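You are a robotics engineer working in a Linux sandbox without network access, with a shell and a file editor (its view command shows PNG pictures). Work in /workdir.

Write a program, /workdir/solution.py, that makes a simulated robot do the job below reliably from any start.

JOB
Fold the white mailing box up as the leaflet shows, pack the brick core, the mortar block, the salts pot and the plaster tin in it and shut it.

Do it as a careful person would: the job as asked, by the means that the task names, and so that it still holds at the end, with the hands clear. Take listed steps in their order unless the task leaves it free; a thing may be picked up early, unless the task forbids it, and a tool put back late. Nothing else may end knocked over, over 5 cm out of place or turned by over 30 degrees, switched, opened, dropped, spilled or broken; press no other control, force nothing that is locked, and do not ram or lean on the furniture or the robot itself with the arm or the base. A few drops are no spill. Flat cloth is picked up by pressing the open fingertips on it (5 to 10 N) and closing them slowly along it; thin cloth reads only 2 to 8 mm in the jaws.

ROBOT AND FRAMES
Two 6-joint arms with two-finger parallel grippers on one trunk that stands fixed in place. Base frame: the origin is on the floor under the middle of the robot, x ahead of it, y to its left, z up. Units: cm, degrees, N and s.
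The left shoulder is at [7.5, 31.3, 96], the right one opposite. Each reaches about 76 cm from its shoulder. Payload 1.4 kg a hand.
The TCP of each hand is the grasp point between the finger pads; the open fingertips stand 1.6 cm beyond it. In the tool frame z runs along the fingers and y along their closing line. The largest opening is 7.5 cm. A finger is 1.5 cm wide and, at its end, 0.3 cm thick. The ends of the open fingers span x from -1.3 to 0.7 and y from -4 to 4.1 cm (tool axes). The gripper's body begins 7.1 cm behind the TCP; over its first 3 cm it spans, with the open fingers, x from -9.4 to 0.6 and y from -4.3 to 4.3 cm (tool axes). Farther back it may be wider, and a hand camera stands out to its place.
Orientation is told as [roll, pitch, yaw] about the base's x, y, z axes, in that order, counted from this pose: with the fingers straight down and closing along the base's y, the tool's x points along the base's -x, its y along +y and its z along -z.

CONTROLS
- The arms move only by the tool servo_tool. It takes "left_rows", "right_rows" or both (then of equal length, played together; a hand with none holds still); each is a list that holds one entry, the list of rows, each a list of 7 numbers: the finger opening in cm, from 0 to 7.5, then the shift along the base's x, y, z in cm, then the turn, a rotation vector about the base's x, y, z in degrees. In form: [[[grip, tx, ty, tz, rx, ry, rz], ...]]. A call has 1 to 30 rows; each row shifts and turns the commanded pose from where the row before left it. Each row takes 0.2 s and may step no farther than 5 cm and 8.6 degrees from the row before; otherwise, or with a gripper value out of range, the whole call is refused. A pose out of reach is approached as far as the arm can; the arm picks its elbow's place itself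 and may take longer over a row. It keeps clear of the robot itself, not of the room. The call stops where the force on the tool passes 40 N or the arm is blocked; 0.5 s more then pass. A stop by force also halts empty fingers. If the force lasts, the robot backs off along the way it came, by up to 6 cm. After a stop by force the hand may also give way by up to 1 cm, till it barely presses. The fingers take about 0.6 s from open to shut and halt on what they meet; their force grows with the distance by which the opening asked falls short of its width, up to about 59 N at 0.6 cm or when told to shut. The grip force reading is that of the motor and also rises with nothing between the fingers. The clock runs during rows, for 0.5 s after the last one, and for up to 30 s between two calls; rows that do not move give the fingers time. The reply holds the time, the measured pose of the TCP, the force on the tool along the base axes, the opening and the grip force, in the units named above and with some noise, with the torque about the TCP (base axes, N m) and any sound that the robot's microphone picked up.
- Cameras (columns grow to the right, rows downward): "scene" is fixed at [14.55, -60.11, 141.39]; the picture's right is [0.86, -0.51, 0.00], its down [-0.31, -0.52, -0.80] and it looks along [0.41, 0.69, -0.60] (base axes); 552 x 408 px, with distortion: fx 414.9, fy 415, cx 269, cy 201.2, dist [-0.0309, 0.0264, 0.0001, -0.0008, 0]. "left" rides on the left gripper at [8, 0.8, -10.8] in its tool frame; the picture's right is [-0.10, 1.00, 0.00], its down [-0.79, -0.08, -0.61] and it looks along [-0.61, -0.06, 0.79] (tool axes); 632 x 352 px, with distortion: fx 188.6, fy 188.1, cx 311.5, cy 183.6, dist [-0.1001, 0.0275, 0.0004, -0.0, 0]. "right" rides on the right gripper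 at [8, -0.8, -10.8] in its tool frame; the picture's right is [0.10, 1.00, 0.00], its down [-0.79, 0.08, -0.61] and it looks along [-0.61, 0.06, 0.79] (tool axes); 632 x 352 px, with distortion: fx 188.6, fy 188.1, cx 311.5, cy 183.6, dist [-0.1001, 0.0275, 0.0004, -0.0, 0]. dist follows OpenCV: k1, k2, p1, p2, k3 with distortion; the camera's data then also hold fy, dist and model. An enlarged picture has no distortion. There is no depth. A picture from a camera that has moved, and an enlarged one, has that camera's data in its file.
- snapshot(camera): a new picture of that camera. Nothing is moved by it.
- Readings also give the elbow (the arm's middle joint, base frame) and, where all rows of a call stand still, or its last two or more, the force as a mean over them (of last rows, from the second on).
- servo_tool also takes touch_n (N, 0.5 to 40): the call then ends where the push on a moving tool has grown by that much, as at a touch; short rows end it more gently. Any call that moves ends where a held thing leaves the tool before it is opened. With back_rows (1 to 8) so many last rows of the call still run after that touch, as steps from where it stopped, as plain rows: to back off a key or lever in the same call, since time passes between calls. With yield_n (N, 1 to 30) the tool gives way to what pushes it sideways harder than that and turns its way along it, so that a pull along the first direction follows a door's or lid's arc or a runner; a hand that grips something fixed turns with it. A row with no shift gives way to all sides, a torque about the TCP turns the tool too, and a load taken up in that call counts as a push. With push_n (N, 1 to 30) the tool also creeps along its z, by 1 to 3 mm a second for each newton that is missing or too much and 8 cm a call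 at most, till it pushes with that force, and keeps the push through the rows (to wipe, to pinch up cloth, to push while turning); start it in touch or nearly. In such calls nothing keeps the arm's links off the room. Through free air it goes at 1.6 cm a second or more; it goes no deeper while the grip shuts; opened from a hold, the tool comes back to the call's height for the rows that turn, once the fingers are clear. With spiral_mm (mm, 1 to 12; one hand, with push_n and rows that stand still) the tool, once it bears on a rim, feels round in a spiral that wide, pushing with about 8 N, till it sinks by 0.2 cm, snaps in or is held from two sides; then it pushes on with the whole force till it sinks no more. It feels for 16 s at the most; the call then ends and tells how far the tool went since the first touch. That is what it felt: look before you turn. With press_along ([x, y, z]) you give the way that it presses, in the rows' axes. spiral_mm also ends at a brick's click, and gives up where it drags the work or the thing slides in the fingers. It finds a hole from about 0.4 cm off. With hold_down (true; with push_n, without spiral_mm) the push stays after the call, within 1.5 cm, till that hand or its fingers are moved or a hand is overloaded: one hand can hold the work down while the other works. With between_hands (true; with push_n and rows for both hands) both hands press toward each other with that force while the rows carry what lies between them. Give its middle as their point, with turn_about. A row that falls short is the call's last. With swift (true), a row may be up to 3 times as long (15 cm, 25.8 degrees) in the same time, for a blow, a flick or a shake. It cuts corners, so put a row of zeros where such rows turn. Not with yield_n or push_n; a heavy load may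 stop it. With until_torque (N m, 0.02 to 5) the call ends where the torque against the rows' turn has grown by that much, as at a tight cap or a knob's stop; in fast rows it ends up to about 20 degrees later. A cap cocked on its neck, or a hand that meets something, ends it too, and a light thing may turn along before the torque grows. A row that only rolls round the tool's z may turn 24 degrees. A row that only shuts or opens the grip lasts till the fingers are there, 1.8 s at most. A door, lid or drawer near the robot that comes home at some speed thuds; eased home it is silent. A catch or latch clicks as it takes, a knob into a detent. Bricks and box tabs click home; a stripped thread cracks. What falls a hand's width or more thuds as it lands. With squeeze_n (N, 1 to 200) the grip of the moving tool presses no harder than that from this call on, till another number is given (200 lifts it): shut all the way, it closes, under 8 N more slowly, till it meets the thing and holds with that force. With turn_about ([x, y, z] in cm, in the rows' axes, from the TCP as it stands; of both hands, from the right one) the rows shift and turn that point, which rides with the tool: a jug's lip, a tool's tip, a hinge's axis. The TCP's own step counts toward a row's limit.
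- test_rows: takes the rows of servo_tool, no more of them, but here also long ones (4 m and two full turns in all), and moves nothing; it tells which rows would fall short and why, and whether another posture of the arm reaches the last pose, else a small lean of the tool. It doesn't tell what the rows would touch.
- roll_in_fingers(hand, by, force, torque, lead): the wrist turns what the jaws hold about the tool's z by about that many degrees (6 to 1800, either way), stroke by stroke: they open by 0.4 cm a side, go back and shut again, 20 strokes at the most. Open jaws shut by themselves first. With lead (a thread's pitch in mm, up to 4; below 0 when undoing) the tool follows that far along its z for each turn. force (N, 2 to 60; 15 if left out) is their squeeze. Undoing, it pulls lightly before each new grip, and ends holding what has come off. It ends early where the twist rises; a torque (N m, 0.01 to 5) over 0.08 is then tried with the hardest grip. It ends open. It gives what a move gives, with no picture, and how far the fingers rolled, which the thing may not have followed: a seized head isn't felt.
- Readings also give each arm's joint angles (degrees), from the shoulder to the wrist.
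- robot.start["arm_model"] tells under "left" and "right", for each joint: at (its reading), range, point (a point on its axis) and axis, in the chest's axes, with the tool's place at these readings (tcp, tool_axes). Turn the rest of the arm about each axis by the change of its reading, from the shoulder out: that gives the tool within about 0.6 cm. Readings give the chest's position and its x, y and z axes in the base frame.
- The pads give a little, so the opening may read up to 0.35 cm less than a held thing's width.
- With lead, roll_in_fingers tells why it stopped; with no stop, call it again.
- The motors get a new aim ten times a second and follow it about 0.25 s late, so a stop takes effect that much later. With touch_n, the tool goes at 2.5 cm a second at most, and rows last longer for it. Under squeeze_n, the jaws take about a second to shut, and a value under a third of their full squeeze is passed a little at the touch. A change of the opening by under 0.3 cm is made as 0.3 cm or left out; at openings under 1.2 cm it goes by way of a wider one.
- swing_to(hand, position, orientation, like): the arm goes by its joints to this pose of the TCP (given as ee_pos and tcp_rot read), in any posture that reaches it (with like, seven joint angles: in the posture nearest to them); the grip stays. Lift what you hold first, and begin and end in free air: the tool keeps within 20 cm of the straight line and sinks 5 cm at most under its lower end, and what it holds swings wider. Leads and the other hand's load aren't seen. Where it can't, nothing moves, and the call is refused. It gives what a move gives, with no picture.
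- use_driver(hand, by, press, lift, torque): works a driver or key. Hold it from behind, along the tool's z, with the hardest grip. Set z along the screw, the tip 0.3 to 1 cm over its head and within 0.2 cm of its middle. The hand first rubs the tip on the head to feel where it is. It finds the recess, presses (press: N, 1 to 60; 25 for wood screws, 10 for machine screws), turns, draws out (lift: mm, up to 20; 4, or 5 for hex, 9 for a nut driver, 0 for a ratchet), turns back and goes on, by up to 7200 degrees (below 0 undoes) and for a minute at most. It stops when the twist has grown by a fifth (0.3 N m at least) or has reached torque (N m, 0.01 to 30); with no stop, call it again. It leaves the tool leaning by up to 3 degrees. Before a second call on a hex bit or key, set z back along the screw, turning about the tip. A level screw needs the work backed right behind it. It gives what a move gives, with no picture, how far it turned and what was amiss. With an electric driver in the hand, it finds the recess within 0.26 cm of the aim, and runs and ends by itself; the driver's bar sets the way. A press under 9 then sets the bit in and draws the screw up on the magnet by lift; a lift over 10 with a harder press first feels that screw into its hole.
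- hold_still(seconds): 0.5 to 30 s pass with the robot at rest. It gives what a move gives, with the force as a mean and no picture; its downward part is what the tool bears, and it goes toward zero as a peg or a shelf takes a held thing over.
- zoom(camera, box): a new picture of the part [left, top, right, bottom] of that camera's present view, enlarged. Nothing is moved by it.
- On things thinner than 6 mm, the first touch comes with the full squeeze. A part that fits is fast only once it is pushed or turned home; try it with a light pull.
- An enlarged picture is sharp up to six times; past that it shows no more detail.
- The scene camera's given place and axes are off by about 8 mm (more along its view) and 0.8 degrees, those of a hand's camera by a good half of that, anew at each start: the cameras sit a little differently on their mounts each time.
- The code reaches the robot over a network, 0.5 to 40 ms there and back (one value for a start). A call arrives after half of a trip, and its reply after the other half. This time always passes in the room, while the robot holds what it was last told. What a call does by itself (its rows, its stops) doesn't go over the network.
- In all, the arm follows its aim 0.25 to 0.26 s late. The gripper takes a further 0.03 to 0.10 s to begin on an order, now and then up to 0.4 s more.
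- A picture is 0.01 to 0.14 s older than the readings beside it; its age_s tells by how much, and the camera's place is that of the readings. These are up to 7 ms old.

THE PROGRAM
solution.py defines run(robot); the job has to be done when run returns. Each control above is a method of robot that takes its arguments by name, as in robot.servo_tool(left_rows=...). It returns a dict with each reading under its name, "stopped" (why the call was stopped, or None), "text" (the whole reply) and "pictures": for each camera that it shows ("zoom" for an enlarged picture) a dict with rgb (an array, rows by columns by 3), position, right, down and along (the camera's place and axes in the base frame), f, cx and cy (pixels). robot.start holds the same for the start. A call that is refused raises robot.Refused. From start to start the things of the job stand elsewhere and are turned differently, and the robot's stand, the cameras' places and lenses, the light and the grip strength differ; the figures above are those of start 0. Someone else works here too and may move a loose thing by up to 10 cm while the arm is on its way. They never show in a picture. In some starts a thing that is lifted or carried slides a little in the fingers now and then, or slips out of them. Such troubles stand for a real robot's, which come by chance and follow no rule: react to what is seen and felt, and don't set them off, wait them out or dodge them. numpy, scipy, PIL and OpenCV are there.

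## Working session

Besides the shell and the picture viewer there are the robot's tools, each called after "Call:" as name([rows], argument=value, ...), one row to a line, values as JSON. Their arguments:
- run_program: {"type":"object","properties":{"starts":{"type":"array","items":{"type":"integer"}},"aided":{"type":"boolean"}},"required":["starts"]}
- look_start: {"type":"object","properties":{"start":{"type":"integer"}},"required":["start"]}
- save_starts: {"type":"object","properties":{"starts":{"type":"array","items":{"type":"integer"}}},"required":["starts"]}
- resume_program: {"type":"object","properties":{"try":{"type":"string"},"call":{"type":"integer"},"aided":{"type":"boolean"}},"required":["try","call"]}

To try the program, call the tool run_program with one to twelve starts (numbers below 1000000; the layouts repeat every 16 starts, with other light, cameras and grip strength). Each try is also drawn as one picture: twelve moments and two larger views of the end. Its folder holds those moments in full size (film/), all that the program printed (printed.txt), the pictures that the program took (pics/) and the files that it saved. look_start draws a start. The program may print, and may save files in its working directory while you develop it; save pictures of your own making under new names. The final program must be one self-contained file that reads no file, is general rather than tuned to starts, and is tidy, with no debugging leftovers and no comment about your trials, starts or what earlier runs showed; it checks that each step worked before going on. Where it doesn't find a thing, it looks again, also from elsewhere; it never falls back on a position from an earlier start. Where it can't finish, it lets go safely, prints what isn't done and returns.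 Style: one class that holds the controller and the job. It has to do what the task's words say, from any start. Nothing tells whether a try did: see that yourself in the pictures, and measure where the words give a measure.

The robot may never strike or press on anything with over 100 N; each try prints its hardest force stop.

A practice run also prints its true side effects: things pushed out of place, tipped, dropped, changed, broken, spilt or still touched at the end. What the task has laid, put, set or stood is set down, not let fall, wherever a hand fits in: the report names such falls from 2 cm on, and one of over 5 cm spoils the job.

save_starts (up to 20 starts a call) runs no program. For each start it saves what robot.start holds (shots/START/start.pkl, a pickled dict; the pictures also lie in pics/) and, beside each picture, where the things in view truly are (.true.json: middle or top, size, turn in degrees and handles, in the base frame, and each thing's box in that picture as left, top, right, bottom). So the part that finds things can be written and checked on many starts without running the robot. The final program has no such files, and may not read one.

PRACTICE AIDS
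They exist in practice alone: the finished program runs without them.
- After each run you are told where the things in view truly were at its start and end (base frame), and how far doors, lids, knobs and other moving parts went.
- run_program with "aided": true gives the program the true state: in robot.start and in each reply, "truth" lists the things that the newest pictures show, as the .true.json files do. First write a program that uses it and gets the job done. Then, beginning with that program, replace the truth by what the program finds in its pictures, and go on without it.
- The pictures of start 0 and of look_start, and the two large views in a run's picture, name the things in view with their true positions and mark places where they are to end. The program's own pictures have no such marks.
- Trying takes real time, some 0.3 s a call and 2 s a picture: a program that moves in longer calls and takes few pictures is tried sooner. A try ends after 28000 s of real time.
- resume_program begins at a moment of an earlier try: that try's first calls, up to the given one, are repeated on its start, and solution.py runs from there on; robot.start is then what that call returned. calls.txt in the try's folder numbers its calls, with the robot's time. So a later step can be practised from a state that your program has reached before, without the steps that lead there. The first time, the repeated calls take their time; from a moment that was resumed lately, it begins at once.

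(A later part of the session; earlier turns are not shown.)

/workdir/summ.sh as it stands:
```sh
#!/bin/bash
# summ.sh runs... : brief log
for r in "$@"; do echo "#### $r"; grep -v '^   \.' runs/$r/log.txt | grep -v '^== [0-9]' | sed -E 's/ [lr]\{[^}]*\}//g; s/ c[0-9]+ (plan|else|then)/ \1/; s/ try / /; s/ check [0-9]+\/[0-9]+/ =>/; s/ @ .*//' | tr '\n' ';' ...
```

Call:
run_program(starts=[17,20,22,23,27,28,32,37,40,42], aided=true)

```text
start 17: the program ran to its end; ended at 896 s after 540 calls; force stops 0; side effects: none; picture: runs/063_start17/film.png
truly, at the start (base frame, cm): white mailing box middle [43.1, -2.1, 74.1], turned 24.0 degrees; brick core middle [45.5, 30.0, 75.4], turned -48.0 degrees; white mailing box inside top [43.0, -1.9, 74.3], turned 24.0 degrees; mortar block middle [50.8, 41.9, 75.4], turned 145.0 degrees; salts pot middle [40.0, -48.0, 75.5], turned 76.0 degrees; plaster tin middle [30.7, -33.3, 75.3], turned 85.0 degrees; white mailing box left front ear middle [35.4, -16.7, 74.1], turned to -0.0 degrees (shut 90.0, open 0.0); white mailing box back wall middle [38.9, 7.4, 74.1], turned to -0.0 degrees (shut 90.0, open 0.0); white mailing box lid middle [34.9, 16.5, 74.1], turned to -0.0 degrees (shut 90.0, open 0.0); white mailing box left lid wing middle [24.0, 12.0, 74.1], turned to 0.0 degrees (shut 90.0, open 0.0); white mailing box left back ear middle [27.2, 2.1, 74.1], turned to 0.0 degrees (shut 90.0, open 0.0); white mailing box left side middle [31.3, -7.3, 74.1], turned to 0.0 degrees (shut 90.0, open 0.0); white mailing box front wall middle [47.3, -11.6, 74.1], turned to -0.0 degrees (shut 90.0, open 0.0); white mailing box wall top middle [48.6, -14.5, 74.1], turned to -0.0 degrees (shut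 90.0, open 0.0); white mailing box inner wall middle [49.8, -17.3, 74.1], turned to -0.0 degrees (shut 90.0, open 0.0); white mailing box lid flap middle [31.1, 25.1, 74.1], turned to 0.0 degrees (shut 90.0, open 0.0)
truly, at the end (base frame, cm): white mailing box middle [38.5, -4.3, 74.2], turned 25.0 degrees; brick core middle [45.5, 30.0, 75.4], turned -48.0 degrees; white mailing box inside top [38.4, -4.1, 74.3], turned 25.0 degrees; mortar block middle [50.8, 41.9, 75.4], turned 145.0 degrees; salts pot middle [40.0, -48.0, 75.5], turned 76.0 degrees; plaster tin middle [30.7, -33.3, 75.3], turned 85.0 degrees; white mailing box left back ear middle [29.1, -1.2, 76.8], turned to 101.6 degrees (shut 90.0, open 0.0); white mailing box inner wall middle [45.0, -18.4, 76.6], turned to 0.5 degrees (shut 90.0, open 0.0); white mailing box back wall middle [34.1, 5.2, 74.2], turned to 0.0 degrees (shut 90.0, open 0.0); white mailing box left side middle [29.3, -8.5, 76.9], turned to 91.1 degrees (shut 90.0, open 0.0); white mailing box right back ear middle [42.0, 5.5, 77.0], turned to 88.9 degrees (shut 90.0, open 0.0); white mailing box wall top middle [44.1, -16.5, 74.4], turned to 44.7 degrees (shut 90.0, open 0.0); white mailing box left front ear middle [34.7, -13.4, 76.8], turned to 103.1 degrees (shut 90.0, open 0.0); white mailing box front wall middle [42.9, -13.8, 74.2], turned to 0.0 degrees (shut 90.0, open 0.0); white mailing box right front ear middle [48.2, -7.8, 77.0], turned to 91.0 degrees (shut 90.0, open 0.0); white mailing box right side middle [47.8, 0.0, 76.9], turned to 87.7 degrees (shut 90.0, open 0.0)
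truly, parts that move: white mailing box left front ear turns from 90 (shut) to 0 (open) degrees: -0 at the start, -58.8 to 172 on the way, 103.1 at the end; white mailing box back wall turns from 90 (shut) to 0 (open) degrees: -0 at the start, -0.5 to 1.5 on the way, 0 at the end; white mailing box lid turns from 90 (shut) to 0 (open) degrees: -0 at the start, -0.1 to 0.2 on the way, -0 at the end; white mailing box left lid wing turns from 90 (shut) to 0 (open) degrees: 0 at the start, 0 to 0 on the way, 0 at the end; white mailing box left back ear turns from 90 (shut) to 0 (open) degrees: 0 at the start, -58.8 to 169.7 on the way, 101.6 at the end; white mailing box left side turns from 90 (shut) to 0 (open) degrees: 0 at the start, 0 to 154.9 on the way, 91.1 at the end; white mailing box front wall turns from 90 (shut) to 0 (open) degrees: -0 at the start, -5.5 to 7.5 on the way, 0 at the end; white mailing box wall top turns from 90 (shut) to 0 (open) degrees: -0 at the start, -0 to 82 on the way, 44.7 at the end

start 20: the program ran to its end; ended at 894 s after 520 calls; force stops 0; side effects: none; picture: runs/063_start20/film.png
truly, at the start (base frame, cm): white mailing box middle [38.9, 5.5, 74.1], turned -15.0 degrees; brick core middle [36.5, 40.1, 75.4], turned 109.0 degrees; white mailing box inside top [38.9, 5.7, 74.3], turned -15.0 degrees; mortar block middle [25.4, 44.5, 75.4], turned -167.0 degrees; salts pot middle [56.5, -30.1, 75.5], turned -125.0 degrees; plaster tin middle [38.5, -29.1, 75.3], turned -86.0 degrees; white mailing box left back ear middle [29.0, 18.7, 74.1], turned to 0.0 degrees (shut 90.0, open 0.0); white mailing box left side middle [26.4, 8.7, 74.1], turned to 0.0 degrees (shut 90.0, open 0.0);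 white mailing box left front ear middle [23.8, -1.2, 74.1], turned to -0.0 degrees (shut 90.0, open 0.0); white mailing box inner wall middle [34.7, -10.5, 74.1], turned to -0.0 degrees (shut 90.0, open 0.0); white mailing box left lid wing middle [32.6, 28.5, 74.1], turned to 0.0 degrees (shut 90.0, open 0.0); white mailing box wall top middle [35.5, -7.6, 74.1], turned to -0.0 degrees (shut 90.0, open 0.0); white mailing box back wall middle [41.5, 15.6, 74.1], turned to -0.0 degrees (shut 90.0, open 0.0); white mailing box front wall middle [36.3, -4.6, 74.1], turned to -0.0 degrees (shut 90.0, open 0.0); white mailing box lid middle [44.0, 25.2, 74.1], turned to 0.0 degrees (shut 90.0, open 0.0); white mailing box right front ear middle [48.8, -7.7, 74.1], turned to -0.0 degrees (shut 90.0, open 0.0)
truly, at the end (base frame, cm): white mailing box middle [39.1, 1.1, 74.2], turned -16.0 degrees; brick core middle [36.5, 40.1, 75.4], turned 109.0 degrees; white mailing box inside top [39.1, 1.3, 74.3], turned -16.0 degrees; mortar block middle [25.4, 44.5, 75.4], turned -167.0 degrees; salts pot middle [56.5, -30.1, 75.5], turned -125.0 degrees; plaster tin middle [38.5, -29.1, 75.3], turned -86.0 degrees; white mailing box left back ear middle [34.1, 10.1, 77.0], turned to 91.5 degrees (shut 90.0, open 0.0); white mailing box back wall middle [42.0, 11.1, 74.2], turned to 0.0 degrees (shut 90.0, open 0.0); white mailing box inner wall middle [34.8, -13.7, 76.7], turned to 0.5 degrees (shut 90.0, open 0.0); white mailing box right back ear middle [48.1, 6.1, 77.0], turned to 89.2 degrees (shut 90.0, open 0.0); white mailing box left side middle [29.2, 3.9, 76.9], turned to 88.6 degrees (shut 90.0, open 0.0); white mailing box wall top middle [35.3, -11.8, 74.4],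 turned to 47.9 degrees (shut 90.0, open 0.0); white mailing box front wall middle [36.1, -8.9, 74.2], turned to 0.0 degrees (shut 90.0, open 0.0); white mailing box left front ear middle [30.0, -3.9, 77.0], turned to 89.2 degrees (shut 90.0, open 0.0); white mailing box right side middle [48.9, -1.8, 76.9], turned to 88.2 degrees (shut 90.0, open 0.0); white mailing box right front ear middle [44.1, -7.9, 77.0], turned to 91.7 degrees (shut 90.0, open 0.0)
truly, parts that move: white mailing box left back ear turns from 90 (shut) to 0 (open) degrees: 0 at the start, -31.3 to 153.3 on the way, 91.5 at the end; white mailing box left side turns from 90 (shut) to 0 (open) degrees: 0 at the start, 0 to 147.6 on the way, 88.6 at the end; white mailing box left front ear turns from 90 (shut) to 0 (open) degrees: -0 at the start, -31.4 to 149.8 on the way, 89.2 at the end; white mailing box inner wall turns from 90 (shut) to 0 (open) degrees: -0 at the start, -3.7 to 13.4 on the way, 0.5 at the end; white mailing box left lid wing turns from 90 (shut) to 0 (open) degrees: 0 at the start, 0 to 0.3 on the way, 0.3 at the end; white mailing box wall top turns from 90 (shut) to 0 (open) degrees: -0 at the start, -0 to 84.5 on the way, 47.9 at the end; white mailing box back wall turns from 90 (shut) to 0 (open) degrees: -0 at the start, -0.3 to 0.2 on the way, 0 at the end; white mailing box front wall turns from 90 (shut) to 0 (open) degrees: -0 at the start, -0 to 14.2 on the way, 0 at the end

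start 22: the program ran to its end; ended at 257 s after 158 calls; force stops 0; side effects: none; picture: runs/063_start22/film.png
truly, at the start (base frame, cm): white mailing box middle [51.1, 3.8, 74.1], turned 26.0 degrees; brick core middle [31.9, 38.6, 75.4], turned -84.0 degrees; white mailing box inside top [51.0, 3.9, 74.3], turned 26.0 degrees; mortar block middle [52.0, 43.1, 75.4], turned 3.0 degrees; salts pot middle [41.3, -32.2, 75.5], turned 2.0 degrees; plaster tin middle [66.3, -30.6, 75.3], turned -144.0 degrees; white mailing box left lid wing middle [31.4, 17.1, 74.1], turned to 0.0 degrees (shut 90.0, open 0.0); white mailing box lid middle [42.1, 22.0, 74.1], turned to 0.0 degrees (shut 90.0, open 0.0); white mailing box left side middle [39.5, -1.9, 74.1], turned to 0.0 degrees (shut 90.0, open 0.0); white mailing box lid flap middle [37.9, 30.5, 74.1], turned to 0.0 degrees (shut 90.0, open 0.0); white mailing box left front ear middle [44.1, -11.1, 74.1], turned to -0.0 degrees (shut 90.0, open 0.0); white mailing box left back ear middle [35.0, 7.3, 74.1], turned to 0.0 degrees (shut 90.0, open 0.0); white mailing box back wall middle [46.5, 13.1, 74.1], turned to -0.0 degrees (shut 90.0, open 0.0); white mailing box right lid wing middle [52.5, 27.5, 74.1], turned to 0.0 degrees (shut 90.0, open 0.0); white mailing box right back ear middle [58.1, 18.7, 74.1], turned to 0.0 degrees (shut 90.0, open 0.0); white mailing box front wall middle [55.7, -5.6, 74.1], turned to -0.0 degrees (shut 90.0, open 0.0)
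truly, at the end (base frame, cm): white mailing box middle [52.6, 4.4, 74.2], turned 24.0 degrees; brick core middle [31.9, 38.6, 75.4], turned -84.0 degrees; white mailing box inside top [52.5, 4.6, 74.3], turned 24.0 degrees; mortar block middle [52.0, 43.1, 75.4], turned 3.0 degrees; salts pot middle [41.3, -32.2, 75.5], turned 2.0 degrees; plaster tin middle [66.3, -30.6, 75.3], turned -144.0 degrees; white mailing box left side middle [41.6, -0.4, 76.2], turned to 49.1 degrees (shut 90.0, open 0.0); white mailing box left front ear middle [45.8, -9.8, 76.2], turned to 0.0 degrees (shut 90.0, open 0.0); white mailing box back wall middle [48.4, 13.9, 74.2], turned to 0.0 degrees (shut 90.0, open 0.0); white mailing box right side middle [64.4, 9.6, 74.2], turned to 0.4 degrees (shut 90.0, open 0.0); white mailing box right back ear middle [60.3, 19.0, 74.2], turned to 0.0 degrees (shut 90.0, open 0.0); white mailing box left back ear middle [37.5, 9.0, 76.2], turned to 0.0 degrees (shut 90.0, open 0.0); white mailing box front wall middle [56.8, -5.2, 74.2], turned to 0.0 degrees (shut 90.0, open 0.0); white mailing box lid middle [44.4, 23.0, 74.2], turned to -0.0 degrees (shut 90.0, open 0.0); white mailing box wall top middle [58.0, -8.0, 74.2], turned to -0.0 degrees (shut 90.0, open 0.0); white mailing box right front ear middle [68.5, 0.2, 74.2], turned to 0.8 degrees (shut 90.0, open 0.0)
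truly, parts that move: white mailing box left lid wing turns from 90 (shut) to 0 (open) degrees: 0 at the start, 0 to 0 on the way, 0 at the end; white mailing box lid turns from 90 (shut) to 0 (open) degrees: 0 at the start, 0 to 0 on the way, -0 at the end; white mailing box left side turns from 90 (shut) to 0 (open) degrees: 0 at the start, 0 to 88.4 on the way, 49.1 at the end; white mailing box lid flap turns from 90 (shut) to 0 (open) degrees: 0 at the start, 0 to 0 on the way, 0 at the end; white mailing box left front ear turns from 90 (shut) to 0 (open) degrees: -0 at the start, -0 to -0 on the way, 0 at the end; white mailing box left back ear turns from 90 (shut) to 0 (open) degrees: 0 at the start, 0 to 0 on the way, 0 at the end; white mailing box back wall turns from 90 (shut) to 0 (open) degrees: -0 at the start, -0 to -0 on the way, 0 at the end; white mailing box right lid wing turns from 90 (shut) to 0 (open) degrees: 0 at the start, 0 to 0 on the way, 0 at the end

start 23: the program ran to its end; ended at 349 s after 217 calls; force stops 1, the hardest at 40 N; side effects: none; picture: runs/063_start23/film.png
truly, at the start (base frame, cm): white mailing box middle [39.1, 1.2, 74.1], turned -4.0 degrees; brick core middle [49.7, 40.2, 75.4], turned -179.0 degrees; white mailing box inside top [39.1, 1.4, 74.3], turned -4.0 degrees; mortar block middle [50.3, 50.4, 75.4], turned 10.0 degrees; salts pot middle [42.4, -36.2, 75.5], turned -155.0 degrees; plaster tin middle [35.8, -25.7, 75.3], turned 140.0 degrees; white mailing box left lid wing middle [28.8, 22.7, 74.1], turned to 0.0 degrees (shut 90.0, open 0.0); white mailing box wall top middle [38.1, -12.3, 74.1], turned to -0.0 degrees (shut 90.0, open 0.0); white mailing box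 lid middle [40.5, 21.5, 74.1], turned to 0.0 degrees (shut 90.0, open 0.0); white mailing box front wall middle [38.3, -9.2, 74.1], turned to -0.0 degrees (shut 90.0, open 0.0); white mailing box left front ear middle [25.5, -8.1, 74.1], turned to -0.0 degrees (shut 90.0, open 0.0); white mailing box inner wall middle [37.9, -15.3, 74.1], turned to -0.0 degrees (shut 90.0, open 0.0); white mailing box back wall middle [39.8, 11.6, 74.1], turned to -0.0 degrees (shut 90.0, open 0.0); white mailing box left back ear middle [26.9, 12.4, 74.1], turned to 0.0 degrees (shut 90.0, open 0.0); white mailing box lid flap middle [41.2, 30.9, 74.1], turned to 0.0 degrees (shut 90.0, open 0.0); white mailing box left side middle [26.2, 2.1, 74.1], turned to 0.0 degrees (shut 90.0, open 0.0)
truly, at the end (base frame, cm): white mailing box middle [31.1, -2.7, 74.2], turned 20.0 degrees; brick core middle [49.7, 40.2, 75.4], turned -179.0 degrees; white mailing box inside top [31.0, -2.5, 74.3], turned 20.0 degrees; mortar block middle [50.3, 50.4, 75.4], turned 10.0 degrees; salts pot middle [42.4, -36.2, 75.5], turned -155.0 degrees; plaster tin middle [35.8, -25.7, 75.3], turned 140.0 degrees; white mailing box right side middle [43.2, 1.8, 74.2], turned to 0.0 degrees (shut 90.0, open 0.0); white mailing box left side middle [21.4, -6.3, 76.9], turned to 87.2 degrees (shut 90.0, open 0.0); white mailing box front wall middle [34.7, -12.4, 74.2], turned to 0.1 degrees (shut 90.0, open 0.0); white mailing box left front ear middle [24.3, -16.0, 76.9], turned to -13.6 degrees (shut 90.0, open 0.0); white mailing box right back ear middle [39.6, 11.4, 74.2], turned to 0.5 degrees (shut 90.0, open 0.0); white mailing box wall top middle [35.8, -15.3, 74.2], turned to -0.0 degrees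 (shut 90.0, open 0.0); white mailing box inner wall middle [36.8, -18.2, 74.2], turned to -0.0 degrees (shut 90.0, open 0.0); white mailing box right front ear middle [46.7, -7.8, 74.2], turned to 0.2 degrees (shut 90.0, open 0.0); white mailing box back wall middle [27.4, 7.1, 74.2], turned to 0.0 degrees (shut 90.0, open 0.0); white mailing box left back ear middle [17.2, 3.0, 76.9], turned to -13.6 degrees (shut 90.0, open 0.0)
truly, parts that move: white mailing box left lid wing turns from 90 (shut) to 0 (open) degrees: 0 at the start, 0 to 0 on the way, 0 at the end; white mailing box wall top turns from 90 (shut) to 0 (open) degrees: -0 at the start, -0 to -0 on the way, -0 at the end; white mailing box lid turns from 90 (shut) to 0 (open) degrees: 0 at the start, 0 to 0 on the way, -0 at the end; white mailing box front wall turns from 90 (shut) to 0 (open) degrees: -0 at the start, -0 to 0.3 on the way, 0.1 at the end; white mailing box left front ear turns from 90 (shut) to 0 (open) degrees: -0 at the start, -29.3 to -0 on the way, -13.6 at the end; white mailing box inner wall turns from 90 (shut) to 0 (open) degrees: -0 at the start, -0 to -0 on the way, -0 at the end; white mailing box back wall turns from 90 (shut) to 0 (open) degrees: -0 at the start, -0.4 to -0 on the way, 0 at the end; white mailing box left back ear turns from 90 (shut) to 0 (open) degrees: 0 at the start, -29.2 to 0 on the way, -13.6 at the end

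start 27: the program ran to its end; ended at 232 s after 133 calls; force stops 0; side effects: none; picture: runs/063_start27/film.png
truly, at the start (base frame, cm): white mailing box middle [44.8, 5.5, 74.1], turned -24.0 degrees; brick core middle [54.5, 42.9, 75.4], turned 170.0 degrees; white mailing box inside top [44.8, 5.7, 74.3], turned -24.0 degrees; mortar block middle [47.2, 49.0, 75.4], turned 3.0 degrees; salts pot middle [45.1, -22.5, 75.5], turned 48.0 degrees; plaster tin middle [33.0, -27.0, 75.3], turned -119.0 degrees; white mailing box left back ear middle [37.1, 20.1, 74.1], turned to 0.0 degrees (shut 90.0, open 0.0); white mailing box left lid wing middle [42.3, 29.2, 74.1], turned to 0.0 degrees (shut 90.0, open 0.0); white mailing box left side middle [32.9, 10.7, 74.1], turned to 0.0 degrees (shut 90.0, open 0.0); white mailing box back wall middle [48.9, 15.1, 74.1], turned to -0.0 degrees (shut 90.0, open 0.0); white mailing box lid middle [52.9, 24.1, 74.1], turned to 0.0 degrees (shut 90.0, open 0.0); white mailing box left front ear middle [28.8, 1.3, 74.1], turned to -0.0 degrees (shut 90.0, open 0.0); white mailing box inner wall middle [38.1, -9.6, 74.1], turned to -0.0 degrees (shut 90.0, open 0.0); white mailing box wall top middle [39.3, -6.9, 74.1], turned to -0.0 degrees (shut 90.0, open 0.0); white mailing box front wall middle [40.6, -4.0, 74.1], turned to -0.0 degrees (shut 90.0, open 0.0); white mailing box lid flap middle [56.7, 32.8, 74.1], turned to 0.0 degrees (shut 90.0, open 0.0)
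truly, at the end (base frame, cm): white mailing box middle [47.9, 4.7, 74.2], turned -25.0 degrees; brick core middle [54.5, 42.9, 75.4], turned 170.0 degrees; white mailing box inside top [48.0, 4.9, 74.3], turned -25.0 degrees; mortar block middle [47.2, 49.0, 75.4], turned 3.0 degrees; plaster tin middle [33.0, -27.0, 75.3], turned -119.0 degrees; white mailing box left side middle [36.2, 10.2, 74.1], turned to -0.0 degrees (shut 90.0, open 0.0); white mailing box front wall middle [43.5, -4.7, 74.2], turned to 0.0 degrees (shut 90.0, open 0.0); white mailing box left back ear middle [40.5, 19.5, 74.2], turned to 0.0 degrees (shut 90.0, open 0.0); white mailing box wall top middle [42.2, -7.5, 74.2], turned to 0.0 degrees (shut 90.0, open 0.0); white mailing box right side middle [59.6, -0.7, 74.2], turned to 0.0 degrees (shut 90.0, open 0.0); white mailing box right front ear middle [55.3, -10.0, 74.2], turned to 0.1 degrees (shut 90.0, open 0.0); white mailing box inner wall middle [40.9, -10.3, 74.2], turned to 0.0 degrees (shut 90.0, open 0.0); white mailing box left front ear middle [31.9, 0.9, 74.2], turned to 0.0 degrees (shut 90.0, open 0.0); white mailing box back wall middle [52.3, 14.2, 74.2], turned to 0.0 degrees (shut 90.0, open 0.0); white mailing box left lid wing middle [45.9, 28.4, 74.2], turned to 0.0 degrees (shut 90.0, open 0.0); white mailing box right back ear middle [63.9, 8.6, 74.2], turned to 0.1 degrees (shut 90.0, open 0.0)
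truly, parts that move: white mailing box left back ear turns from 90 (shut) to 0 (open) degrees: 0 at the start, 0 to 0 on the way, 0 at the end; white mailing box left lid wing turns from 90 (shut) to 0 (open) degrees: 0 at the start, 0 to 0 on the way, 0 at the end; white mailing box left side turns from 90 (shut) to 0 (open) degrees: 0 at the start, 0 to 0.1 on the way, -0 at the end; white mailing box back wall turns from 90 (shut) to 0 (open) degrees: -0 at the start, -0 to -0 on the way, 0 at the end; white mailing box lid turns from 90 (shut) to 0 (open) degrees: 0 at the start, 0 to 0 on the way, -0 at the end; white mailing box left front ear turns from 90 (shut) to 0 (open) degrees: -0 at the start, -0 to -0 on the way, 0 at the end; white mailing box inner wall turns from 90 (shut) to 0 (open) degrees: -0 at the start, -0 to -0 on the way, 0 at the end; white mailing box wall top turns from 90 (shut) to 0 (open) degrees: -0 at the start, -0 to -0 on the way, 0 at the end

start 28: the program ran to its end; ended at 997 s after 598 calls; force stops 0; side effects: none; picture: runs/063_start28/film.png
truly, at the start (base frame, cm): white mailing box middle [44.7, -0.7, 74.1], turned 23.0 degrees; brick core middle [41.2, 47.7, 75.4], turned -167.0 degrees; white mailing box inside top [44.7, -0.5, 74.3], turned 23.0 degrees; mortar block middle [61.8, 45.7, 75.4], turned 29.0 degrees; salts pot middle [58.8, -26.3, 75.5], turned 160.0 degrees; plaster tin middle [33.2, -27.1, 75.3], turned -158.0 degrees; white mailing box lid middle [36.9, 18.1, 74.1], turned to 0.0 degrees (shut 90.0, open 0.0); white mailing box lid flap middle [33.2, 26.8, 74.1], turned to 0.0 degrees (shut 90.0, open 0.0); white mailing box left lid wing middle [25.9, 13.8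, 74.1], turned to 0.0 degrees (shut 90.0, open 0.0); white mailing box back wall middle [40.7, 9.0, 74.1], turned to -0.0 degrees (shut 90.0, open 0.0); white mailing box right lid wing middle [47.6, 23.0, 74.1], turned to 0.0 degrees (shut 90.0, open 0.0); white mailing box left side middle [32.8, -5.7, 74.1], turned to 0.0 degrees (shut 90.0, open 0.0); white mailing box left back ear middle [28.9, 3.8, 74.1], turned to 0.0 degrees (shut 90.0, open 0.0); white mailing box left front ear middle [36.8, -15.1, 74.1], turned to -0.0 degrees (shut 90.0, open 0.0); white mailing box right back ear middle [52.7, 13.8, 74.1], turned to 0.0 degrees (shut 90.0, open 0.0); white mailing box front wall middle [48.8, -10.3, 74.1], turned to -0.0 degrees (shut 90.0, open 0.0)
truly, at the end (base frame, cm): white mailing box middle [44.3, 8.4, 74.2], turned 53.0 degrees; brick core middle [41.2, 47.7, 75.4], turned -167.0 degrees; white mailing box inside top [44.2, 8.5, 74.3], turned 53.0 degrees; mortar block middle [61.8, 45.7, 75.4], turned 29.0 degrees; salts pot middle [58.8, -26.3, 75.5], turned 160.0 degrees; plaster tin middle [33.2, -27.1, 75.3], turned -158.0 degrees; white mailing box right back ear middle [42.7, 18.6, 76.8], turned to 87.9 degrees (shut 90.0, open 0.0); white mailing box inner wall middle [56.6, -0.8, 76.8], turned to 0.9 degrees (shut 90.0, open 0.0); white mailing box back wall middle [36.0, 14.7, 74.2], turned to 0.0 degrees (shut 90.0, open 0.0); white mailing box right side middle [50.4, 16.5, 76.9], turned to 91.9 degrees (shut 90.0, open 0.0); white mailing box left back ear middle [34.1, 7.0, 77.0], turned to 90.7 degrees (shut 90.0, open 0.0); white mailing box wall top middle [55.1, 0.4, 74.5], turned to 49.2 degrees (shut 90.0, open 0.0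); white mailing box front wall middle [52.7, 2.2, 74.2], turned to 0.5 degrees (shut 90.0, open 0.0); white mailing box left front ear middle [45.4, -1.5, 77.0], turned to 100.8 degrees (shut 90.0, open 0.0); white mailing box right front ear middle [54.0, 10.1, 76.8], turned to 101.5 degrees (shut 90.0, open 0.0); white mailing box left side middle [38.2, 0.2, 76.9], turned to 88.5 degrees (shut 90.0, open 0.0)
truly, parts that move: white mailing box lid turns from 90 (shut) to 0 (open) degrees: 0 at the start, -0.3 to 0.1 on the way, 0 at the end; white mailing box lid flap turns from 90 (shut) to 0 (open) degrees: 0 at the start, -0.1 to 0 on the way, -0.1 at the end; white mailing box left lid wing turns from 90 (shut) to 0 (open) degrees: 0 at the start, 0 to 0 on the way, 0 at the end; white mailing box back wall turns from 90 (shut) to 0 (open) degrees: -0 at the start, -1.2 to 0.2 on the way, 0 at the end; white mailing box right lid wing turns from 90 (shut) to 0 (open) degrees: 0 at the start, 0 to 0 on the way, 0 at the end; white mailing box left side turns from 90 (shut) to 0 (open) degrees: 0 at the start, 0 to 148.5 on the way, 88.5 at the end; white mailing box left back ear turns from 90 (shut) to 0 (open) degrees: 0 at the start, -34.7 to 152 on the way, 90.7 at the end; white mailing box left front ear turns from 90 (shut) to 0 (open) degrees: -0 at the start, -34.8 to 168.1 on the way, 100.8 at the end

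start 32: the program ran to its end; ended at 502 s after 319 calls; force stops 1, the hardest at 40 N; side effects: none; picture: runs/063_start32/film.png
truly, at the start (base frame, cm): white mailing box middle [47.0, 8.0, 74.1], turned 15.0 degrees; brick core middle [72.1, 39.1, 75.4], turned 20.0 degrees; white mailing box inside top [46.9, 8.2, 74.3], turned 15.0 degrees; mortar block middle [63.8, 52.3, 75.4], turned -166.0 degrees; salts pot middle [64.5, -23.9, 75.5], turned 43.0 degrees; plaster tin middle [45.7, -28.1, 75.3], turned 17.0 degrees; white mailing box left front ear middle [37.2, -5.2, 74.1], turned to -0.0 degrees (shut 90.0, open 0.0); white mailing box left side middle [34.5, 4.7, 74.1], turned to 0.0 degrees (shut 90.0, open 0.0); white mailing box wall top middle [50.5, -5.0, 74.1], turned to -0.0 degrees (shut 90.0, open 0.0); white mailing box front wall middle [49.7, -2.0, 74.1], turned to -0.0 degrees (shut 90.0, open 0.0); white mailing box inner wall middle [51.3, -7.9, 74.1], turned to -0.0 degrees (shut 90.0, open 0.0); white mailing box lid flap middle [39.2, 36.8, 74.1], turned to 0.0 degrees (shut 90.0, open 0.0); white mailing box left back ear middle [31.8, 14.6, 74.1], turned to 0.0 degrees (shut 90.0, open 0.0); white mailing box left lid wing middle [30.2, 24.9, 74.1], turned to 0.0 degrees (shut 90.0, open 0.0); white mailing box back wall middle [44.2, 18.1, 74.1], turned to -0.0 degrees (shut 90.0, open 0.0); white mailing box lid middle [41.7, 27.7, 74.1], turned to 0.0 degrees (shut 90.0, open 0.0)
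truly, at the end (base frame, cm): white mailing box middle [39.3, 9.5, 74.2], turned -32.0 degrees; brick core middle [72.1, 39.1, 75.4], turned 20.0 degrees; white mailing box inside top [39.4, 9.6, 74.3], turned -32.0 degrees; mortar block middle [63.8, 52.3, 75.4], turned -166.0 degrees; salts pot middle [64.5, -23.9, 75.5], turned 43.0 degrees; plaster tin middle [45.7, -28.1, 75.3], turned 17.0 degrees; white mailing box left side middle [30.8, 14.8, 76.9], turned to 92.6 degrees (shut 90.0, open 0.0); white mailing box right side middle [49.8, 2.9, 75.8], turned to 36.2 degrees (shut 90.0, open 0.0); white mailing box right front ear middle [44.3, -5.8, 75.8], turned to 0.4 degrees (shut 90.0, open 0.0); white mailing box left front ear middle [24.2, 7.6, 77.0], turned to -36.1 degrees (shut 90.0, open 0.0); white mailing box front wall middle [33.7, 0.7, 74.2], turned to 0.1 degrees (shut 90.0, open 0.0); white mailing box left back ear middle [34.5, 23.9, 77.0], turned to -36.2 degrees (shut 90.0, open 0.0); white mailing box back wall middle [44.9, 18.3, 74.2], turned to 0.0 degrees (shut 90.0, open 0.0); white mailing box wall top middle [32.1, -2.0, 74.2], turned to -0.0 degrees (shut 90.0, open 0.0); white mailing box right back ear middle [55.2, 11.5, 75.8], turned to 0.0 degrees (shut 90.0, open 0.0); white mailing box inner wall middle [30.5, -4.5, 74.2], turned to -0.0 degrees (shut 90.0, open 0.0)
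truly, parts that move: white mailing box left front ear turns from 90 (shut) to 0 (open) degrees: -0 at the start, -66.5 to -0 on the way, -36.1 at the end; white mailing box left side turns from 90 (shut) to 0 (open) degrees: 0 at the start, 0 to 157.3 on the way, 92.6 at the end; white mailing box wall top turns from 90 (shut) to 0 (open) degrees: -0 at the start, -0 to -0 on the way, -0 at the end; white mailing box front wall turns from 90 (shut) to 0 (open) degrees: -0 at the start, -0 to 0.5 on the way, 0.1 at the end; white mailing box inner wall turns from 90 (shut) to 0 (open) degrees: -0 at the start, -0 to -0 on the way, -0 at the end; white mailing box lid flap turns from 90 (shut) to 0 (open) degrees: 0 at the start, 0 to 0 on the way, 0 at the end; white mailing box left back ear turns from 90 (shut) to 0 (open) degrees: 0 at the start, -66.5 to 0 on the way, -36.2 at the end; white mailing box left lid wing turns from 90 (shut) to 0 (open) degrees: 0 at the start, 0 to 0 on the way, 0 at the end

start 37: the program ran to its end; ended at 406 s after 241 calls; force stops 0; side effects: none; picture: runs/063_start37/film.png
truly, at the start (base frame, cm): white mailing box middle [52.8, 8.8, 74.1], turned 19.0 degrees; brick core middle [49.1, 48.3, 75.4], turned 93.0 degrees; white mailing box inside top [52.8, 9.0, 74.3], turned 19.0 degrees; mortar block middle [69.9, 46.1, 75.4], turned 148.0 degrees; salts pot middle [68.3, -27.4, 75.5], turned -77.0 degrees; plaster tin middle [52.6, -27.5, 75.3], turned 103.0 degrees; white mailing box left back ear middle [37.3, 14.3, 74.1], turned to 0.0 degrees (shut 90.0, open 0.0); white mailing box left lid wing middle [34.9, 24.5, 74.1], turned to 0.0 degrees (shut 90.0, open 0.0); white mailing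 box left side middle [40.6, 4.6, 74.1], turned to 0.0 degrees (shut 90.0, open 0.0); white mailing box lid middle [46.1, 28.0, 74.1], turned to 0.0 degrees (shut 90.0, open 0.0); white mailing box back wall middle [49.4, 18.7, 74.1], turned to -0.0 degrees (shut 90.0, open 0.0); white mailing box lid flap middle [43.0, 37.0, 74.1], turned to 0.0 degrees (shut 90.0, open 0.0); white mailing box left front ear middle [44.0, -5.1, 74.1], turned to -0.0 degrees (shut 90.0, open 0.0); white mailing box right lid wing middle [57.2, 32.2, 74.1], turned to 0.0 degrees (shut 90.0, open 0.0); white mailing box front wall middle [56.2, -1.0, 74.1], turned to -0.0 degrees (shut 90.0, open 0.0); white mailing box right back ear middle [61.6, 22.8, 74.1], turned to 0.0 degrees (shut 90.0, open 0.0)
truly, at the end (base frame, cm): white mailing box middle [43.1, 2.5, 74.2], turned 58.0 degrees; brick core middle [49.1, 48.3, 75.4], turned 93.0 degrees; white mailing box inside top [43.0, 2.6, 74.3], turned 58.0 degrees; mortar block middle [69.9, 46.1, 75.4], turned 148.0 degrees; salts pot middle [68.3, -27.4, 75.5], turned -77.0 degrees; plaster tin middle [52.6, -27.5, 75.3], turned 103.0 degrees; white mailing box left side middle [37.6, -6.3, 76.9], turned to 84.0 degrees (shut 90.0, open 0.0); white mailing box right side middle [49.9, 13.5, 74.2], turned to 0.0 degrees (shut 90.0, open 0.0); white mailing box right back ear middle [41.2, 18.9, 74.2], turned to 0.2 degrees (shut 90.0, open 0.0); white mailing box front wall middle [52.0, -3.0, 74.2], turned to 0.2 degrees (shut 90.0, open 0.0); white mailing box left front ear middle [46.1, -12.1, 76.8], turned to -7.8 degrees (shut 90.0, open 0.0); white mailing box wall top middle [54.6, -4.6, 74.2], turned to -0.0 degrees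 (shut 90.0, open 0.0); white mailing box inner wall middle [57.2, -6.2, 74.2], turned to -0.0 degrees (shut 90.0, open 0.0); white mailing box left back ear middle [28.7, -1.3, 76.8], turned to -7.8 degrees (shut 90.0, open 0.0); white mailing box back wall middle [34.3, 8.0, 74.2], turned to 0.1 degrees (shut 90.0, open 0.0); white mailing box right front ear middle [58.6, 8.1, 74.2], turned to 0.1 degrees (shut 90.0, open 0.0)
truly, parts that move: white mailing box left back ear turns from 90 (shut) to 0 (open) degrees: 0 at the start, -20 to 0 on the way, -7.8 at the end; white mailing box left lid wing turns from 90 (shut) to 0 (open) degrees: 0 at the start, 0 to 0 on the way, 0 at the end; white mailing box left side turns from 90 (shut) to 0 (open) degrees: 0 at the start, 0 to 143.4 on the way, 84 at the end; white mailing box lid turns from 90 (shut) to 0 (open) degrees: 0 at the start, 0 to 0.1 on the way, -0 at the end; white mailing box back wall turns from 90 (shut) to 0 (open) degrees: -0 at the start, -0.1 to 0.1 on the way, 0.1 at the end; white mailing box lid flap turns from 90 (shut) to 0 (open) degrees: 0 at the start, 0 to 0 on the way, 0 at the end; white mailing box left front ear turns from 90 (shut) to 0 (open) degrees: -0 at the start, -20 to -0 on the way, -7.8 at the end; white mailing box right lid wing turns from 90 (shut) to 0 (open) degrees: 0 at the start, 0 to 0.2 on the way, 0.2 at the end

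start 40: the program ran to its end; ended at 902 s after 520 calls; force stops 0; side effects: none; picture: runs/063_start40/film.png
truly, at the start (base frame, cm): white mailing box middle [34.5, -4.3, 74.1], turned -4.0 degrees; brick core middle [30.4, 44.7, 75.4], turned -50.0 degrees; white mailing box inside top [34.6, -4.1, 74.3], turned -4.0 degrees; mortar block middle [28.7, 33.0, 75.4], turned -94.0 degrees; salts pot middle [45.8, -27.7, 75.5], turned -62.0 degrees; plaster tin middle [36.7, -35.8, 75.3], turned -37.0 degrees; white mailing box front wall middle [33.8, -14.7, 74.1], turned to -0.0 degrees (shut 90.0, open 0.0); white mailing box wall top middle [33.5, -17.8, 74.1], turned to -0.0 degrees (shut 90.0, open 0.0); white mailing box lid middle [36.1, 16.0, 74.1], turned to 0.0 degrees (shut 90.0, open 0.0); white mailing box left lid wing middle [24.4, 17.2, 74.1], turned to 0.0 degrees (shut 90.0, open 0.0); white mailing box inner wall middle [33.3, -20.8, 74.1], turned to -0.0 degrees (shut 90.0, open 0.0); white mailing box left front ear middle [20.9, -13.6, 74.1], turned to -0.0 degrees (shut 90.0, open 0.0); white mailing box back wall middle [35.3, 6.1, 74.1], turned to -0.0 degrees (shut 90.0, open 0.0); white mailing box left back ear middle [22.5, 6.9, 74.1], turned to 0.0 degrees (shut 90.0, open 0.0); white mailing box left side middle [21.7, -3.3, 74.1], turned to 0.0 degrees (shut 90.0, open 0.0); white mailing box lid flap middle [36.8, 25.4, 74.1], turned to 0.0 degrees (shut 90.0, open 0.0)
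truly, at the end (base frame, cm): white mailing box middle [44.0, -3.1, 74.2], turned 1.0 degrees; brick core middle [30.4, 44.7, 75.4], turned -50.0 degrees; white mailing box inside top [44.0, -2.9, 74.3], turned 1.0 degrees; salts pot middle [45.8, -27.7, 75.5], turned -62.0 degrees; plaster tin middle [36.7, -35.8, 75.3], turned -37.0 degrees; white mailing box right back ear middle [51.0, 4.4, 76.8], turned to 88.6 degrees (shut 90.0, open 0.0); white mailing box inner wall middle [44.3, -18.6, 76.7], turned to 0.2 degrees (shut 90.0, open 0.0); white mailing box left back ear middle [36.7, 3.8, 76.8], turned to 96.0 degrees (shut 90.0, open 0.0); white mailing box right side middle [54.1, -2.9, 76.9], turned to 91.9 degrees (shut 90.0, open 0.0); white mailing box back wall middle [43.8, 7.3, 74.2], turned to 0.0 degrees (shut 90.0, open 0.0); white mailing box wall top middle [44.3, -16.5, 74.4], turned to 46.7 degrees (shut 90.0, open 0.0); white mailing box left side middle [34.0, -3.3, 76.9], turned to 91.9 degrees (shut 90.0, open 0.0); white mailing box left front ear middle [37.0, -10.3, 76.8], turned to 94.7 degrees (shut 90.0, open 0.0); white mailing box front wall middle [44.2, -13.5, 74.2], turned to 0.3 degrees (shut 90.0, open 0.0); white mailing box right front ear middle [51.3, -10.2, 76.8], turned to 91.5 degrees (shut 90.0, open 0.0); white mailing box lid middle [43.6, 17.2, 74.2], turned to -0.0 degrees (shut 90.0, open 0.0)
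truly, parts that move: white mailing box front wall turns from 90 (shut) to 0 (open) degrees: -0 at the start, -0 to 13.4 on the way, 0.3 at the end; white mailing box wall top turns from 90 (shut) to 0 (open) degrees: -0 at the start, -0 to 82.2 on the way, 46.7 at the end; white mailing box lid turns from 90 (shut) to 0 (open) degrees: 0 at the start, -0.1 to 0.2 on the way, -0 at the end; white mailing box left lid wing turns from 90 (shut) to 0 (open) degrees: 0 at the start, 0 to 0 on the way, 0 at the end; white mailing box inner wall turns from 90 (shut) to 0 (open) degrees: -0 at the start, -4 to 14.5 on the way, 0.2 at the end; white mailing box left front ear turns from 90 (shut) to 0 (open) degrees: -0 at the start, -52 to 158.6 on the way, 94.7 at the end; white mailing box back wall turns from 90 (shut) to 0 (open) degrees: -0 at the start, -0.5 to 0.1 on the way, 0 at the end; white mailing box left back ear turns from 90 (shut) to 0 (open) degrees: 0 at the start, -51.9 to 163.6 on the way, 96 at the end

start 42: the program ran to its end; ended at 148 s after 97 calls; force stops 0; side effects: none; picture: runs/063_start42/film.png
truly, at the start (base frame, cm): white mailing box middle [47.0, 10.7, 74.1], turned 148.0 degrees; brick core middle [31.4, 35.0, 75.4], turned -139.0 degrees; white mailing box inside top [47.0, 10.5, 74.3], turned 148.0 degrees; mortar block middle [43.9, 46.7, 75.4], turned -43.0 degrees; salts pot middle [47.5, -22.6, 75.5], turned -111.0 degrees; plaster tin middle [31.1, -33.2, 75.3], turned 142.0 degrees; white mailing box right side middle [36.1, 17.5, 74.1], turned to 0.0 degrees (shut 90.0, open 0.0); white mailing box right front ear middle [41.5, 26.2, 74.1], turned to -0.0 degrees (shut 90.0, open 0.0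); white mailing box right lid wing middle [26.1, -0.6, 74.1], turned to 0.0 degrees (shut 90.0, open 0.0); white mailing box right back ear middle [30.7, 8.8, 74.1], turned to 0.0 degrees (shut 90.0, open 0.0); white mailing box lid flap middle [31.3, -14.6, 74.1], turned to -0.0 degrees (shut 90.0, open 0.0); white mailing box lid middle [36.3, -6.6, 74.1], turned to 0.0 degrees (shut 90.0, open 0.0); white mailing box front wall middle [52.6, 19.5, 74.1], turned to -0.0 degrees (shut 90.0, open 0.0); white mailing box back wall middle [41.5, 1.8, 74.1], turned to -0.0 degrees (shut 90.0, open 0.0); white mailing box wall top middle [54.2, 22.1, 74.1], turned to -0.0 degrees (shut 90.0, open 0.0); white mailing box left lid wing middle [46.1, -13.1, 74.1], turned to 0.0 degrees (shut 90.0, open 0.0)
truly, at the end (base frame, cm): white mailing box middle [46.9, 11.0, 74.1], turned 153.0 degrees; brick core middle [31.4, 35.0, 75.4], turned -139.0 degrees; white mailing box inside top [46.8, 10.9, 74.3], turned 153.0 degrees; mortar block middle [43.9, 46.7, 75.4], turned -43.0 degrees; salts pot middle [47.5, -22.6, 75.5], turned -111.0 degrees; plaster tin middle [31.1, -33.2, 75.3], turned 142.0 degrees; white mailing box right back ear middle [30.7, 7.7, 74.2], turned to 0.0 degrees (shut 90.0, open 0.0); white mailing box right side middle [35.3, 16.8, 74.2], turned to 0.9 degrees (shut 90.0, open 0.0); white mailing box front wall middle [51.6, 20.3, 74.2], turned to 0.0 degrees (shut 90.0, open 0.0); white mailing box left side middle [58.4, 5.2, 74.2], turned to 0.0 degrees (shut 90.0, open 0.0); white mailing box wall top middle [53.0, 23.1, 74.2], turned to 0.0 degrees (shut 90.0, open 0.0); white mailing box left front ear middle [63.0, 14.3, 74.2], turned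 to 0.0 degrees (shut 90.0, open 0.0); white mailing box back wall middle [42.1, 1.7, 74.1], turned to 0.0 degrees (shut 90.0, open 0.0); white mailing box right lid wing middle [27.0, -2.1, 74.2], turned to 0.0 degrees (shut 90.0, open 0.0); white mailing box inner wall middle [54.3, 25.8, 74.2], turned to 0.0 degrees (shut 90.0, open 0.0); white mailing box left back ear middle [53.7, -4.0, 74.2], turned to 0.1 degrees (shut 90.0, open 0.0)
truly, parts that move: white mailing box right side turns from 90 (shut) to 0 (open) degrees: 0 at the start, 0 to 0.9 on the way, 0.9 at the end; white mailing box right front ear turns from 90 (shut) to 0 (open) degrees: -0 at the start, -0 to -0 on the way, 0 at the end; white mailing box right lid wing turns from 90 (shut) to 0 (open) degrees: 0 at the start, 0 to 0 on the way, 0 at the end; white mailing box right back ear turns from 90 (shut) to 0 (open) degrees: 0 at the start, 0 to 0 on the way, 0 at the end; white mailing box lid flap turns from 90 (shut) to 0 (open) degrees: -0 at the start, -0 to -0 on the way, -0 at the end; white mailing box lid turns from 90 (shut) to 0 (open) degrees: 0 at the start, 0 to 0 on the way, 0 at the end; white mailing box front wall turns from 90 (shut) to 0 (open) degrees: -0 at the start, -0 to -0 on the way, 0 at the end; white mailing box back wall turns from 90 (shut) to 0 (open) degrees: -0 at the start, -0 to -0 on the way, 0 at the end
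```

```bash
cd /workdir
./summ.sh 063_start{22,23,27,32,37,42} | cut -c1-900; for r in 27 42; do awk '/try raise_side/{n++} n==1||n==2{print}' runs/063_start$r/log.txt | cut -c1-140 | head -16; done
```

```text
#### 063_start22
 c35 raise_side side-; plan 12.6; ## c38 stopped (right hand): the arm was blocked (hand on something outside); ; c42 setback the arm stopped: (right hand): the arm was blocked (hand on something outside); ; c45 => ; c45 raise_side side-; plan 11.3; c68 => s-=5; c68 raise_side side-; plan 12.5; c89 => s-=6; c89 raise_side side-; plan 17.8; c89 setback the hands can't get there; c92 => ; c92 raise_side side-; plan 13.5; c113 => s-=21; plan 2.4; c158 => s-=50 fe-=0 be-=0;e 1531, in fold; self.persist(step, name, done=lambda: self.angle(name) >= good, enough=lambda: self.angle(name) >= enough); ~~~~~~~~~~~~^^^^^^^^^^^^^^^^^^^^^^^^^^^^^^^^^^^^^^^^^^^^^^^^^^^^^^^^^^^^^^^^^^^^^^^^^^^^^^^^^^^^^^^^^^^^^^; UNFINISHED raise side side-;;== end call 158 t=257 cpu=30 s-=49 fe+=1 at=52.6,4.4,24/0;
#### 063_start23
 c35 raise_side side-; plan 4.7; c56 => s-=26; plan 3.0; c93 => s-=88 fe-=-14 be-=-13; c93 raise_side side+; plan 3.6; c115 => s+=0; c115 raise_side side+; plan 5.2; else 3.2 SLIDE{x:-5.6 y:-3.8 turn:15}; plan 1.5; c133 => ; then 2.8; ## c148 stopped (right hand): the force on the tool passed its limit at 40 N ; c152 setback the arm stopped: (right hand): the force on the tool passed its limit at 40 N ; c155 => ; c155 raise_side side+; plan 3.7; c177 => s+=0; c177 raise_side side+; plan 2.6; c199 => s+=0; c199 raise_side side+; plan 3.5; OFF; c217 => s+=0;e 1531, in fold; self.persist(step, name, done=lambda: self.angle(name) >= good, enough=lambda: self.angle(name) >= enough); ~~~~~~~~~~~~^^^^^^^^^^^^^^^^^^^^^^^^^^^^^^^^^^^^^^^^^^^^^^^^^^^^^^^^^^^^^^^^^^^^^^^^^^^^^^^^^^^^^^^^^^^^^^;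 UNFINISHED raise side side+;;== end call 217 t=349 cpu=48 be-=-14 fe-=-14 s-=87 at=31.1,-2.7,20/0;
#### 063_start27
 c35 raise_side side-; plan 4.7; OFF; c56 => s-=0; c56 raise_side side-; plan 4.7; ## c61 r as the arm can: row 12 (row 12: the arm would meet the other arm; short by 0.9 cm and 1.0 degrees); c65 setback the arm stopped: out of reach; c68 => ; c68 raise_side side-; plan 4.8; c91 => s-=0; c91 raise_side side-; plan 4.4; c113 => s-=0; c113 raise_side side-; plan 4.6; OFF; c133 => s-=0;e 1531, in fold; self.persist(step, name, done=lambda: self.angle(name) >= good, enough=lambda: self.angle(name) >= enough); ~~~~~~~~~~~~^^^^^^^^^^^^^^^^^^^^^^^^^^^^^^^^^^^^^^^^^^^^^^^^^^^^^^^^^^^^^^^^^^^^^^^^^^^^^^^^^^^^^^^^^^^^^^; UNFINISHED raise side side-;;== end call 133 t=232 cpu=26 at=47.9,4.7,-25/0;
#### 063_start32
 c35 raise_side side-; plan 2.9; c56 => s-=19; plan 1.9; ## c59 stopped (left hand): the force on the tool passed its limit at 40 N ; c63 setback the arm stopped: (left hand): the force on the tool passed its limit at 40 N ; c66 => ; c66 raise_side side-; plan 1.4; c109 => s-=50 fe-=0 be-=0; c109 raise_side side-; plan 1.5; ## c143 far as the arm can: row 9 (row 9: the arm would meet the other arm; short by 0.9 cm and 0.0 degrees); c147 setback the arm stopped: out of reach; c150 => ; c150 raise_side side+; plan 6.6; else 4.4 SLIDE{x:-5.5 y:-2 turn:-23}; plan 0.0; c168 => ; then 17.2; c168 setback the hands can't get there; c171 => ; c171 raise_side side+; plan 17.7; else 3.2 SLIDE{x:-2 y:2.6 turn:-20}; plan 0.0; c189 => ; then 2.8; c207 => s+=-0; c207 raise_side side+; plan 3.8; c230 => s+=-0; c230 raise_side side+; plan 2.9; c251 => s+=-0; c251 raise_side side+; plan 3.8; c270 => s+=23
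#### 063_start37
 c35 raise_side side-; plan 6.0; c57 => s-=7; c57 raise_side side-; plan 8.5; c78 => s-=28; plan 3.4; OFF; c121 => s-=85 fe-=-8 be-=-8; c121 raise_side side+; plan 52.6; else 4.4 SLIDE{x:-11 y:-4.9 turn:25}; plan 1.0; c138 => ; then 3.0; c160 => s+=-0; c160 raise_side side+; plan 3.4; c180 => s+=-0; c180 raise_side side+; plan 2.9; OFF; c203 => s+=-0; c203 raise_side side+; plan 3.4; c223 => s+=-0; c223 raise_side side+; plan 2.9; c241 => s+=-0;e 1531, in fold; self.persist(step, name, done=lambda: self.angle(name) >= good, enough=lambda: self.angle(name) >= enough); ~~~~~~~~~~~~^^^^^^^^^^^^^^^^^^^^^^^^^^^^^^^^^^^^^^^^^^^^^^^^^^^^^^^^^^^^^^^^^^^^^^^^^^^^^^^^^^^^^^^^^^^^^^; UNFINISHED raise side side+;;== end call 241 t=406 cpu=56 be-=-8 fe-=-8 s-=84 at=43.1,2.5,58/0;
#### 063_start42
 c35 raise_side side+; plan 4.6; c56 => s+=0; c56 raise_side side+; plan 4.2; ## c60 far as the arm can: row 9 (row 9: the arm would meet the other arm; short by 1.0 cm and 2.0 degrees); c64 setback the arm stopped: out of reach; c67 => ; c67 raise_side side+; plan 4.3; ## c70 far as the arm can: row 9 (row 9: the arm would meet the other arm; short by 1.4 cm and 2.0 degrees); c74 setback the arm stopped: out of reach; c77 => ; c77 raise_side side+; plan 4.1; ## c80 far as the arm can: row 4 (row 4: the arm would meet the other arm; short by 1.4 cm and 0.0 degrees); c84 setback the arm stopped: out of reach; c87 => ; c87 raise_side side+; plan 3.6; ## c90 far as the arm can: row 1 (row 1: the arm would meet the other arm; short by 1.0 cm and 1.0 degrees); c94 setback the arm stopped: out of reach; c97 => ;e 1531, in fold; self.persist(step, name, done=lambda: self.angle(name) >= good, en
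 c35 try raise_side side-
 c35 plan 4.7 l{place:-0.86 slant:-32 flip:0.36 effort:0.92} r{u:3.8 v:-3.5 heading:-17 lean:-7.3 effort:0.7}
   . c38 r z-0.2 0.0 0.2 0.2 F 0.9 1.4 -18.2 g 5.98 | at=44.8,5.5,-24/0
   . c47 l z0.3 -0.5 0.1 -0.2 F 0.6 0.2 -4.0 g 3.89 | 
   . c48 l z0.5 0.5 0.5 -0.1 F 6.2 -1.4 -4.9 g 3.96 | 
   . c49 l z0.5 0.2 0.4 -0.2 F 10.1 -0.7 -2.2 g 4.0 | at=45.3,5.3,-24/0
   . c50 l z2.9 4.9 0.6 -0.8 F -0.3 0.1 0.4 g 3.89 | at=46.2,4.8,-24/0
   POSE OFF [ 43.57   5.03 -24.25] [46.2, 4.8] -24.0
 c56 check 390/396 s-=0 @ 45.2 4.5 -24.0
 c56 try raise_side side-
 c56 plan 4.7 r{place:3.3 slant:29 flip:0.7 effort:0.88} l{u:4.2 v:2.9 heading:56 lean:2.5 effort:0.82}
   . c60 l z-0.3 -0.1 0.0 0.2 F 0.4 0.3 -20.1 g 5.98 | 
   ## c61 r as the arm can: row 12 (row 12: the arm would meet the other arm; short by 0.9 cm and 1.0 degrees)
 c65 setback the arm stopped: out of reach
 c68 check 457/466  @ 44.3 5.4 -23.9
 c35 try raise_side side+
 c35 plan 4.6 r{place:2.5 slant:34 flip:0.62 effort:1} l{u:-2.4 v:-3.2 heading:92 lean:8.4 effort:0.7}
   . c38 l z-0.1 0.3 -0.1 0.2 F -0.2 0.4 -17.7 g 6.08 | at=47.0,10.7,148/0
   . c47 r z0.6 0.0 0.2 0.3 F -0.1 -1.6 -7.1 g 4.06 | at=47.1,10.7,148/0
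   . c48 r z0.6 -0.3 0.3 0.3 F -6.6 -1.3 -6.4 g 4.12 | 
   . c49 r z0.6 -0.6 0.4 0.2 F -10.6 -2.0 -5.5 g 3.95 | at=47.2,10.6,148/0
   . c50 r z1.4 -5.8 0.9 -2.1 F 0.1 -0.2 -0.1 g 3.86 | at=48.4,10.2,151/0
   . c53 l | at=48.3,10.2,151/0
 c56 check 570/577 s+=0 @ 48.4 10.4 150.7
 c56 try raise_side side+
 c56 plan 4.2 r{place:2.7 slant:35 flip:1 effort:0.9} l{u:-2.7 v:-3.5 heading:78 lean:3.8 effort:0.72}
   . c59 l z-0.2 0.1 -0.4 0.3 F -0.3 0.7 -18.5 g 6.08 | 
   ## c60 far as the arm can: row 9 (row 9: the arm would meet the other arm; short by 1.0 cm and 2.0 degrees)
 c64 setback the arm stopped: out of reach
 c67 check 528/531  @ 47.1 10.9 152.8
```

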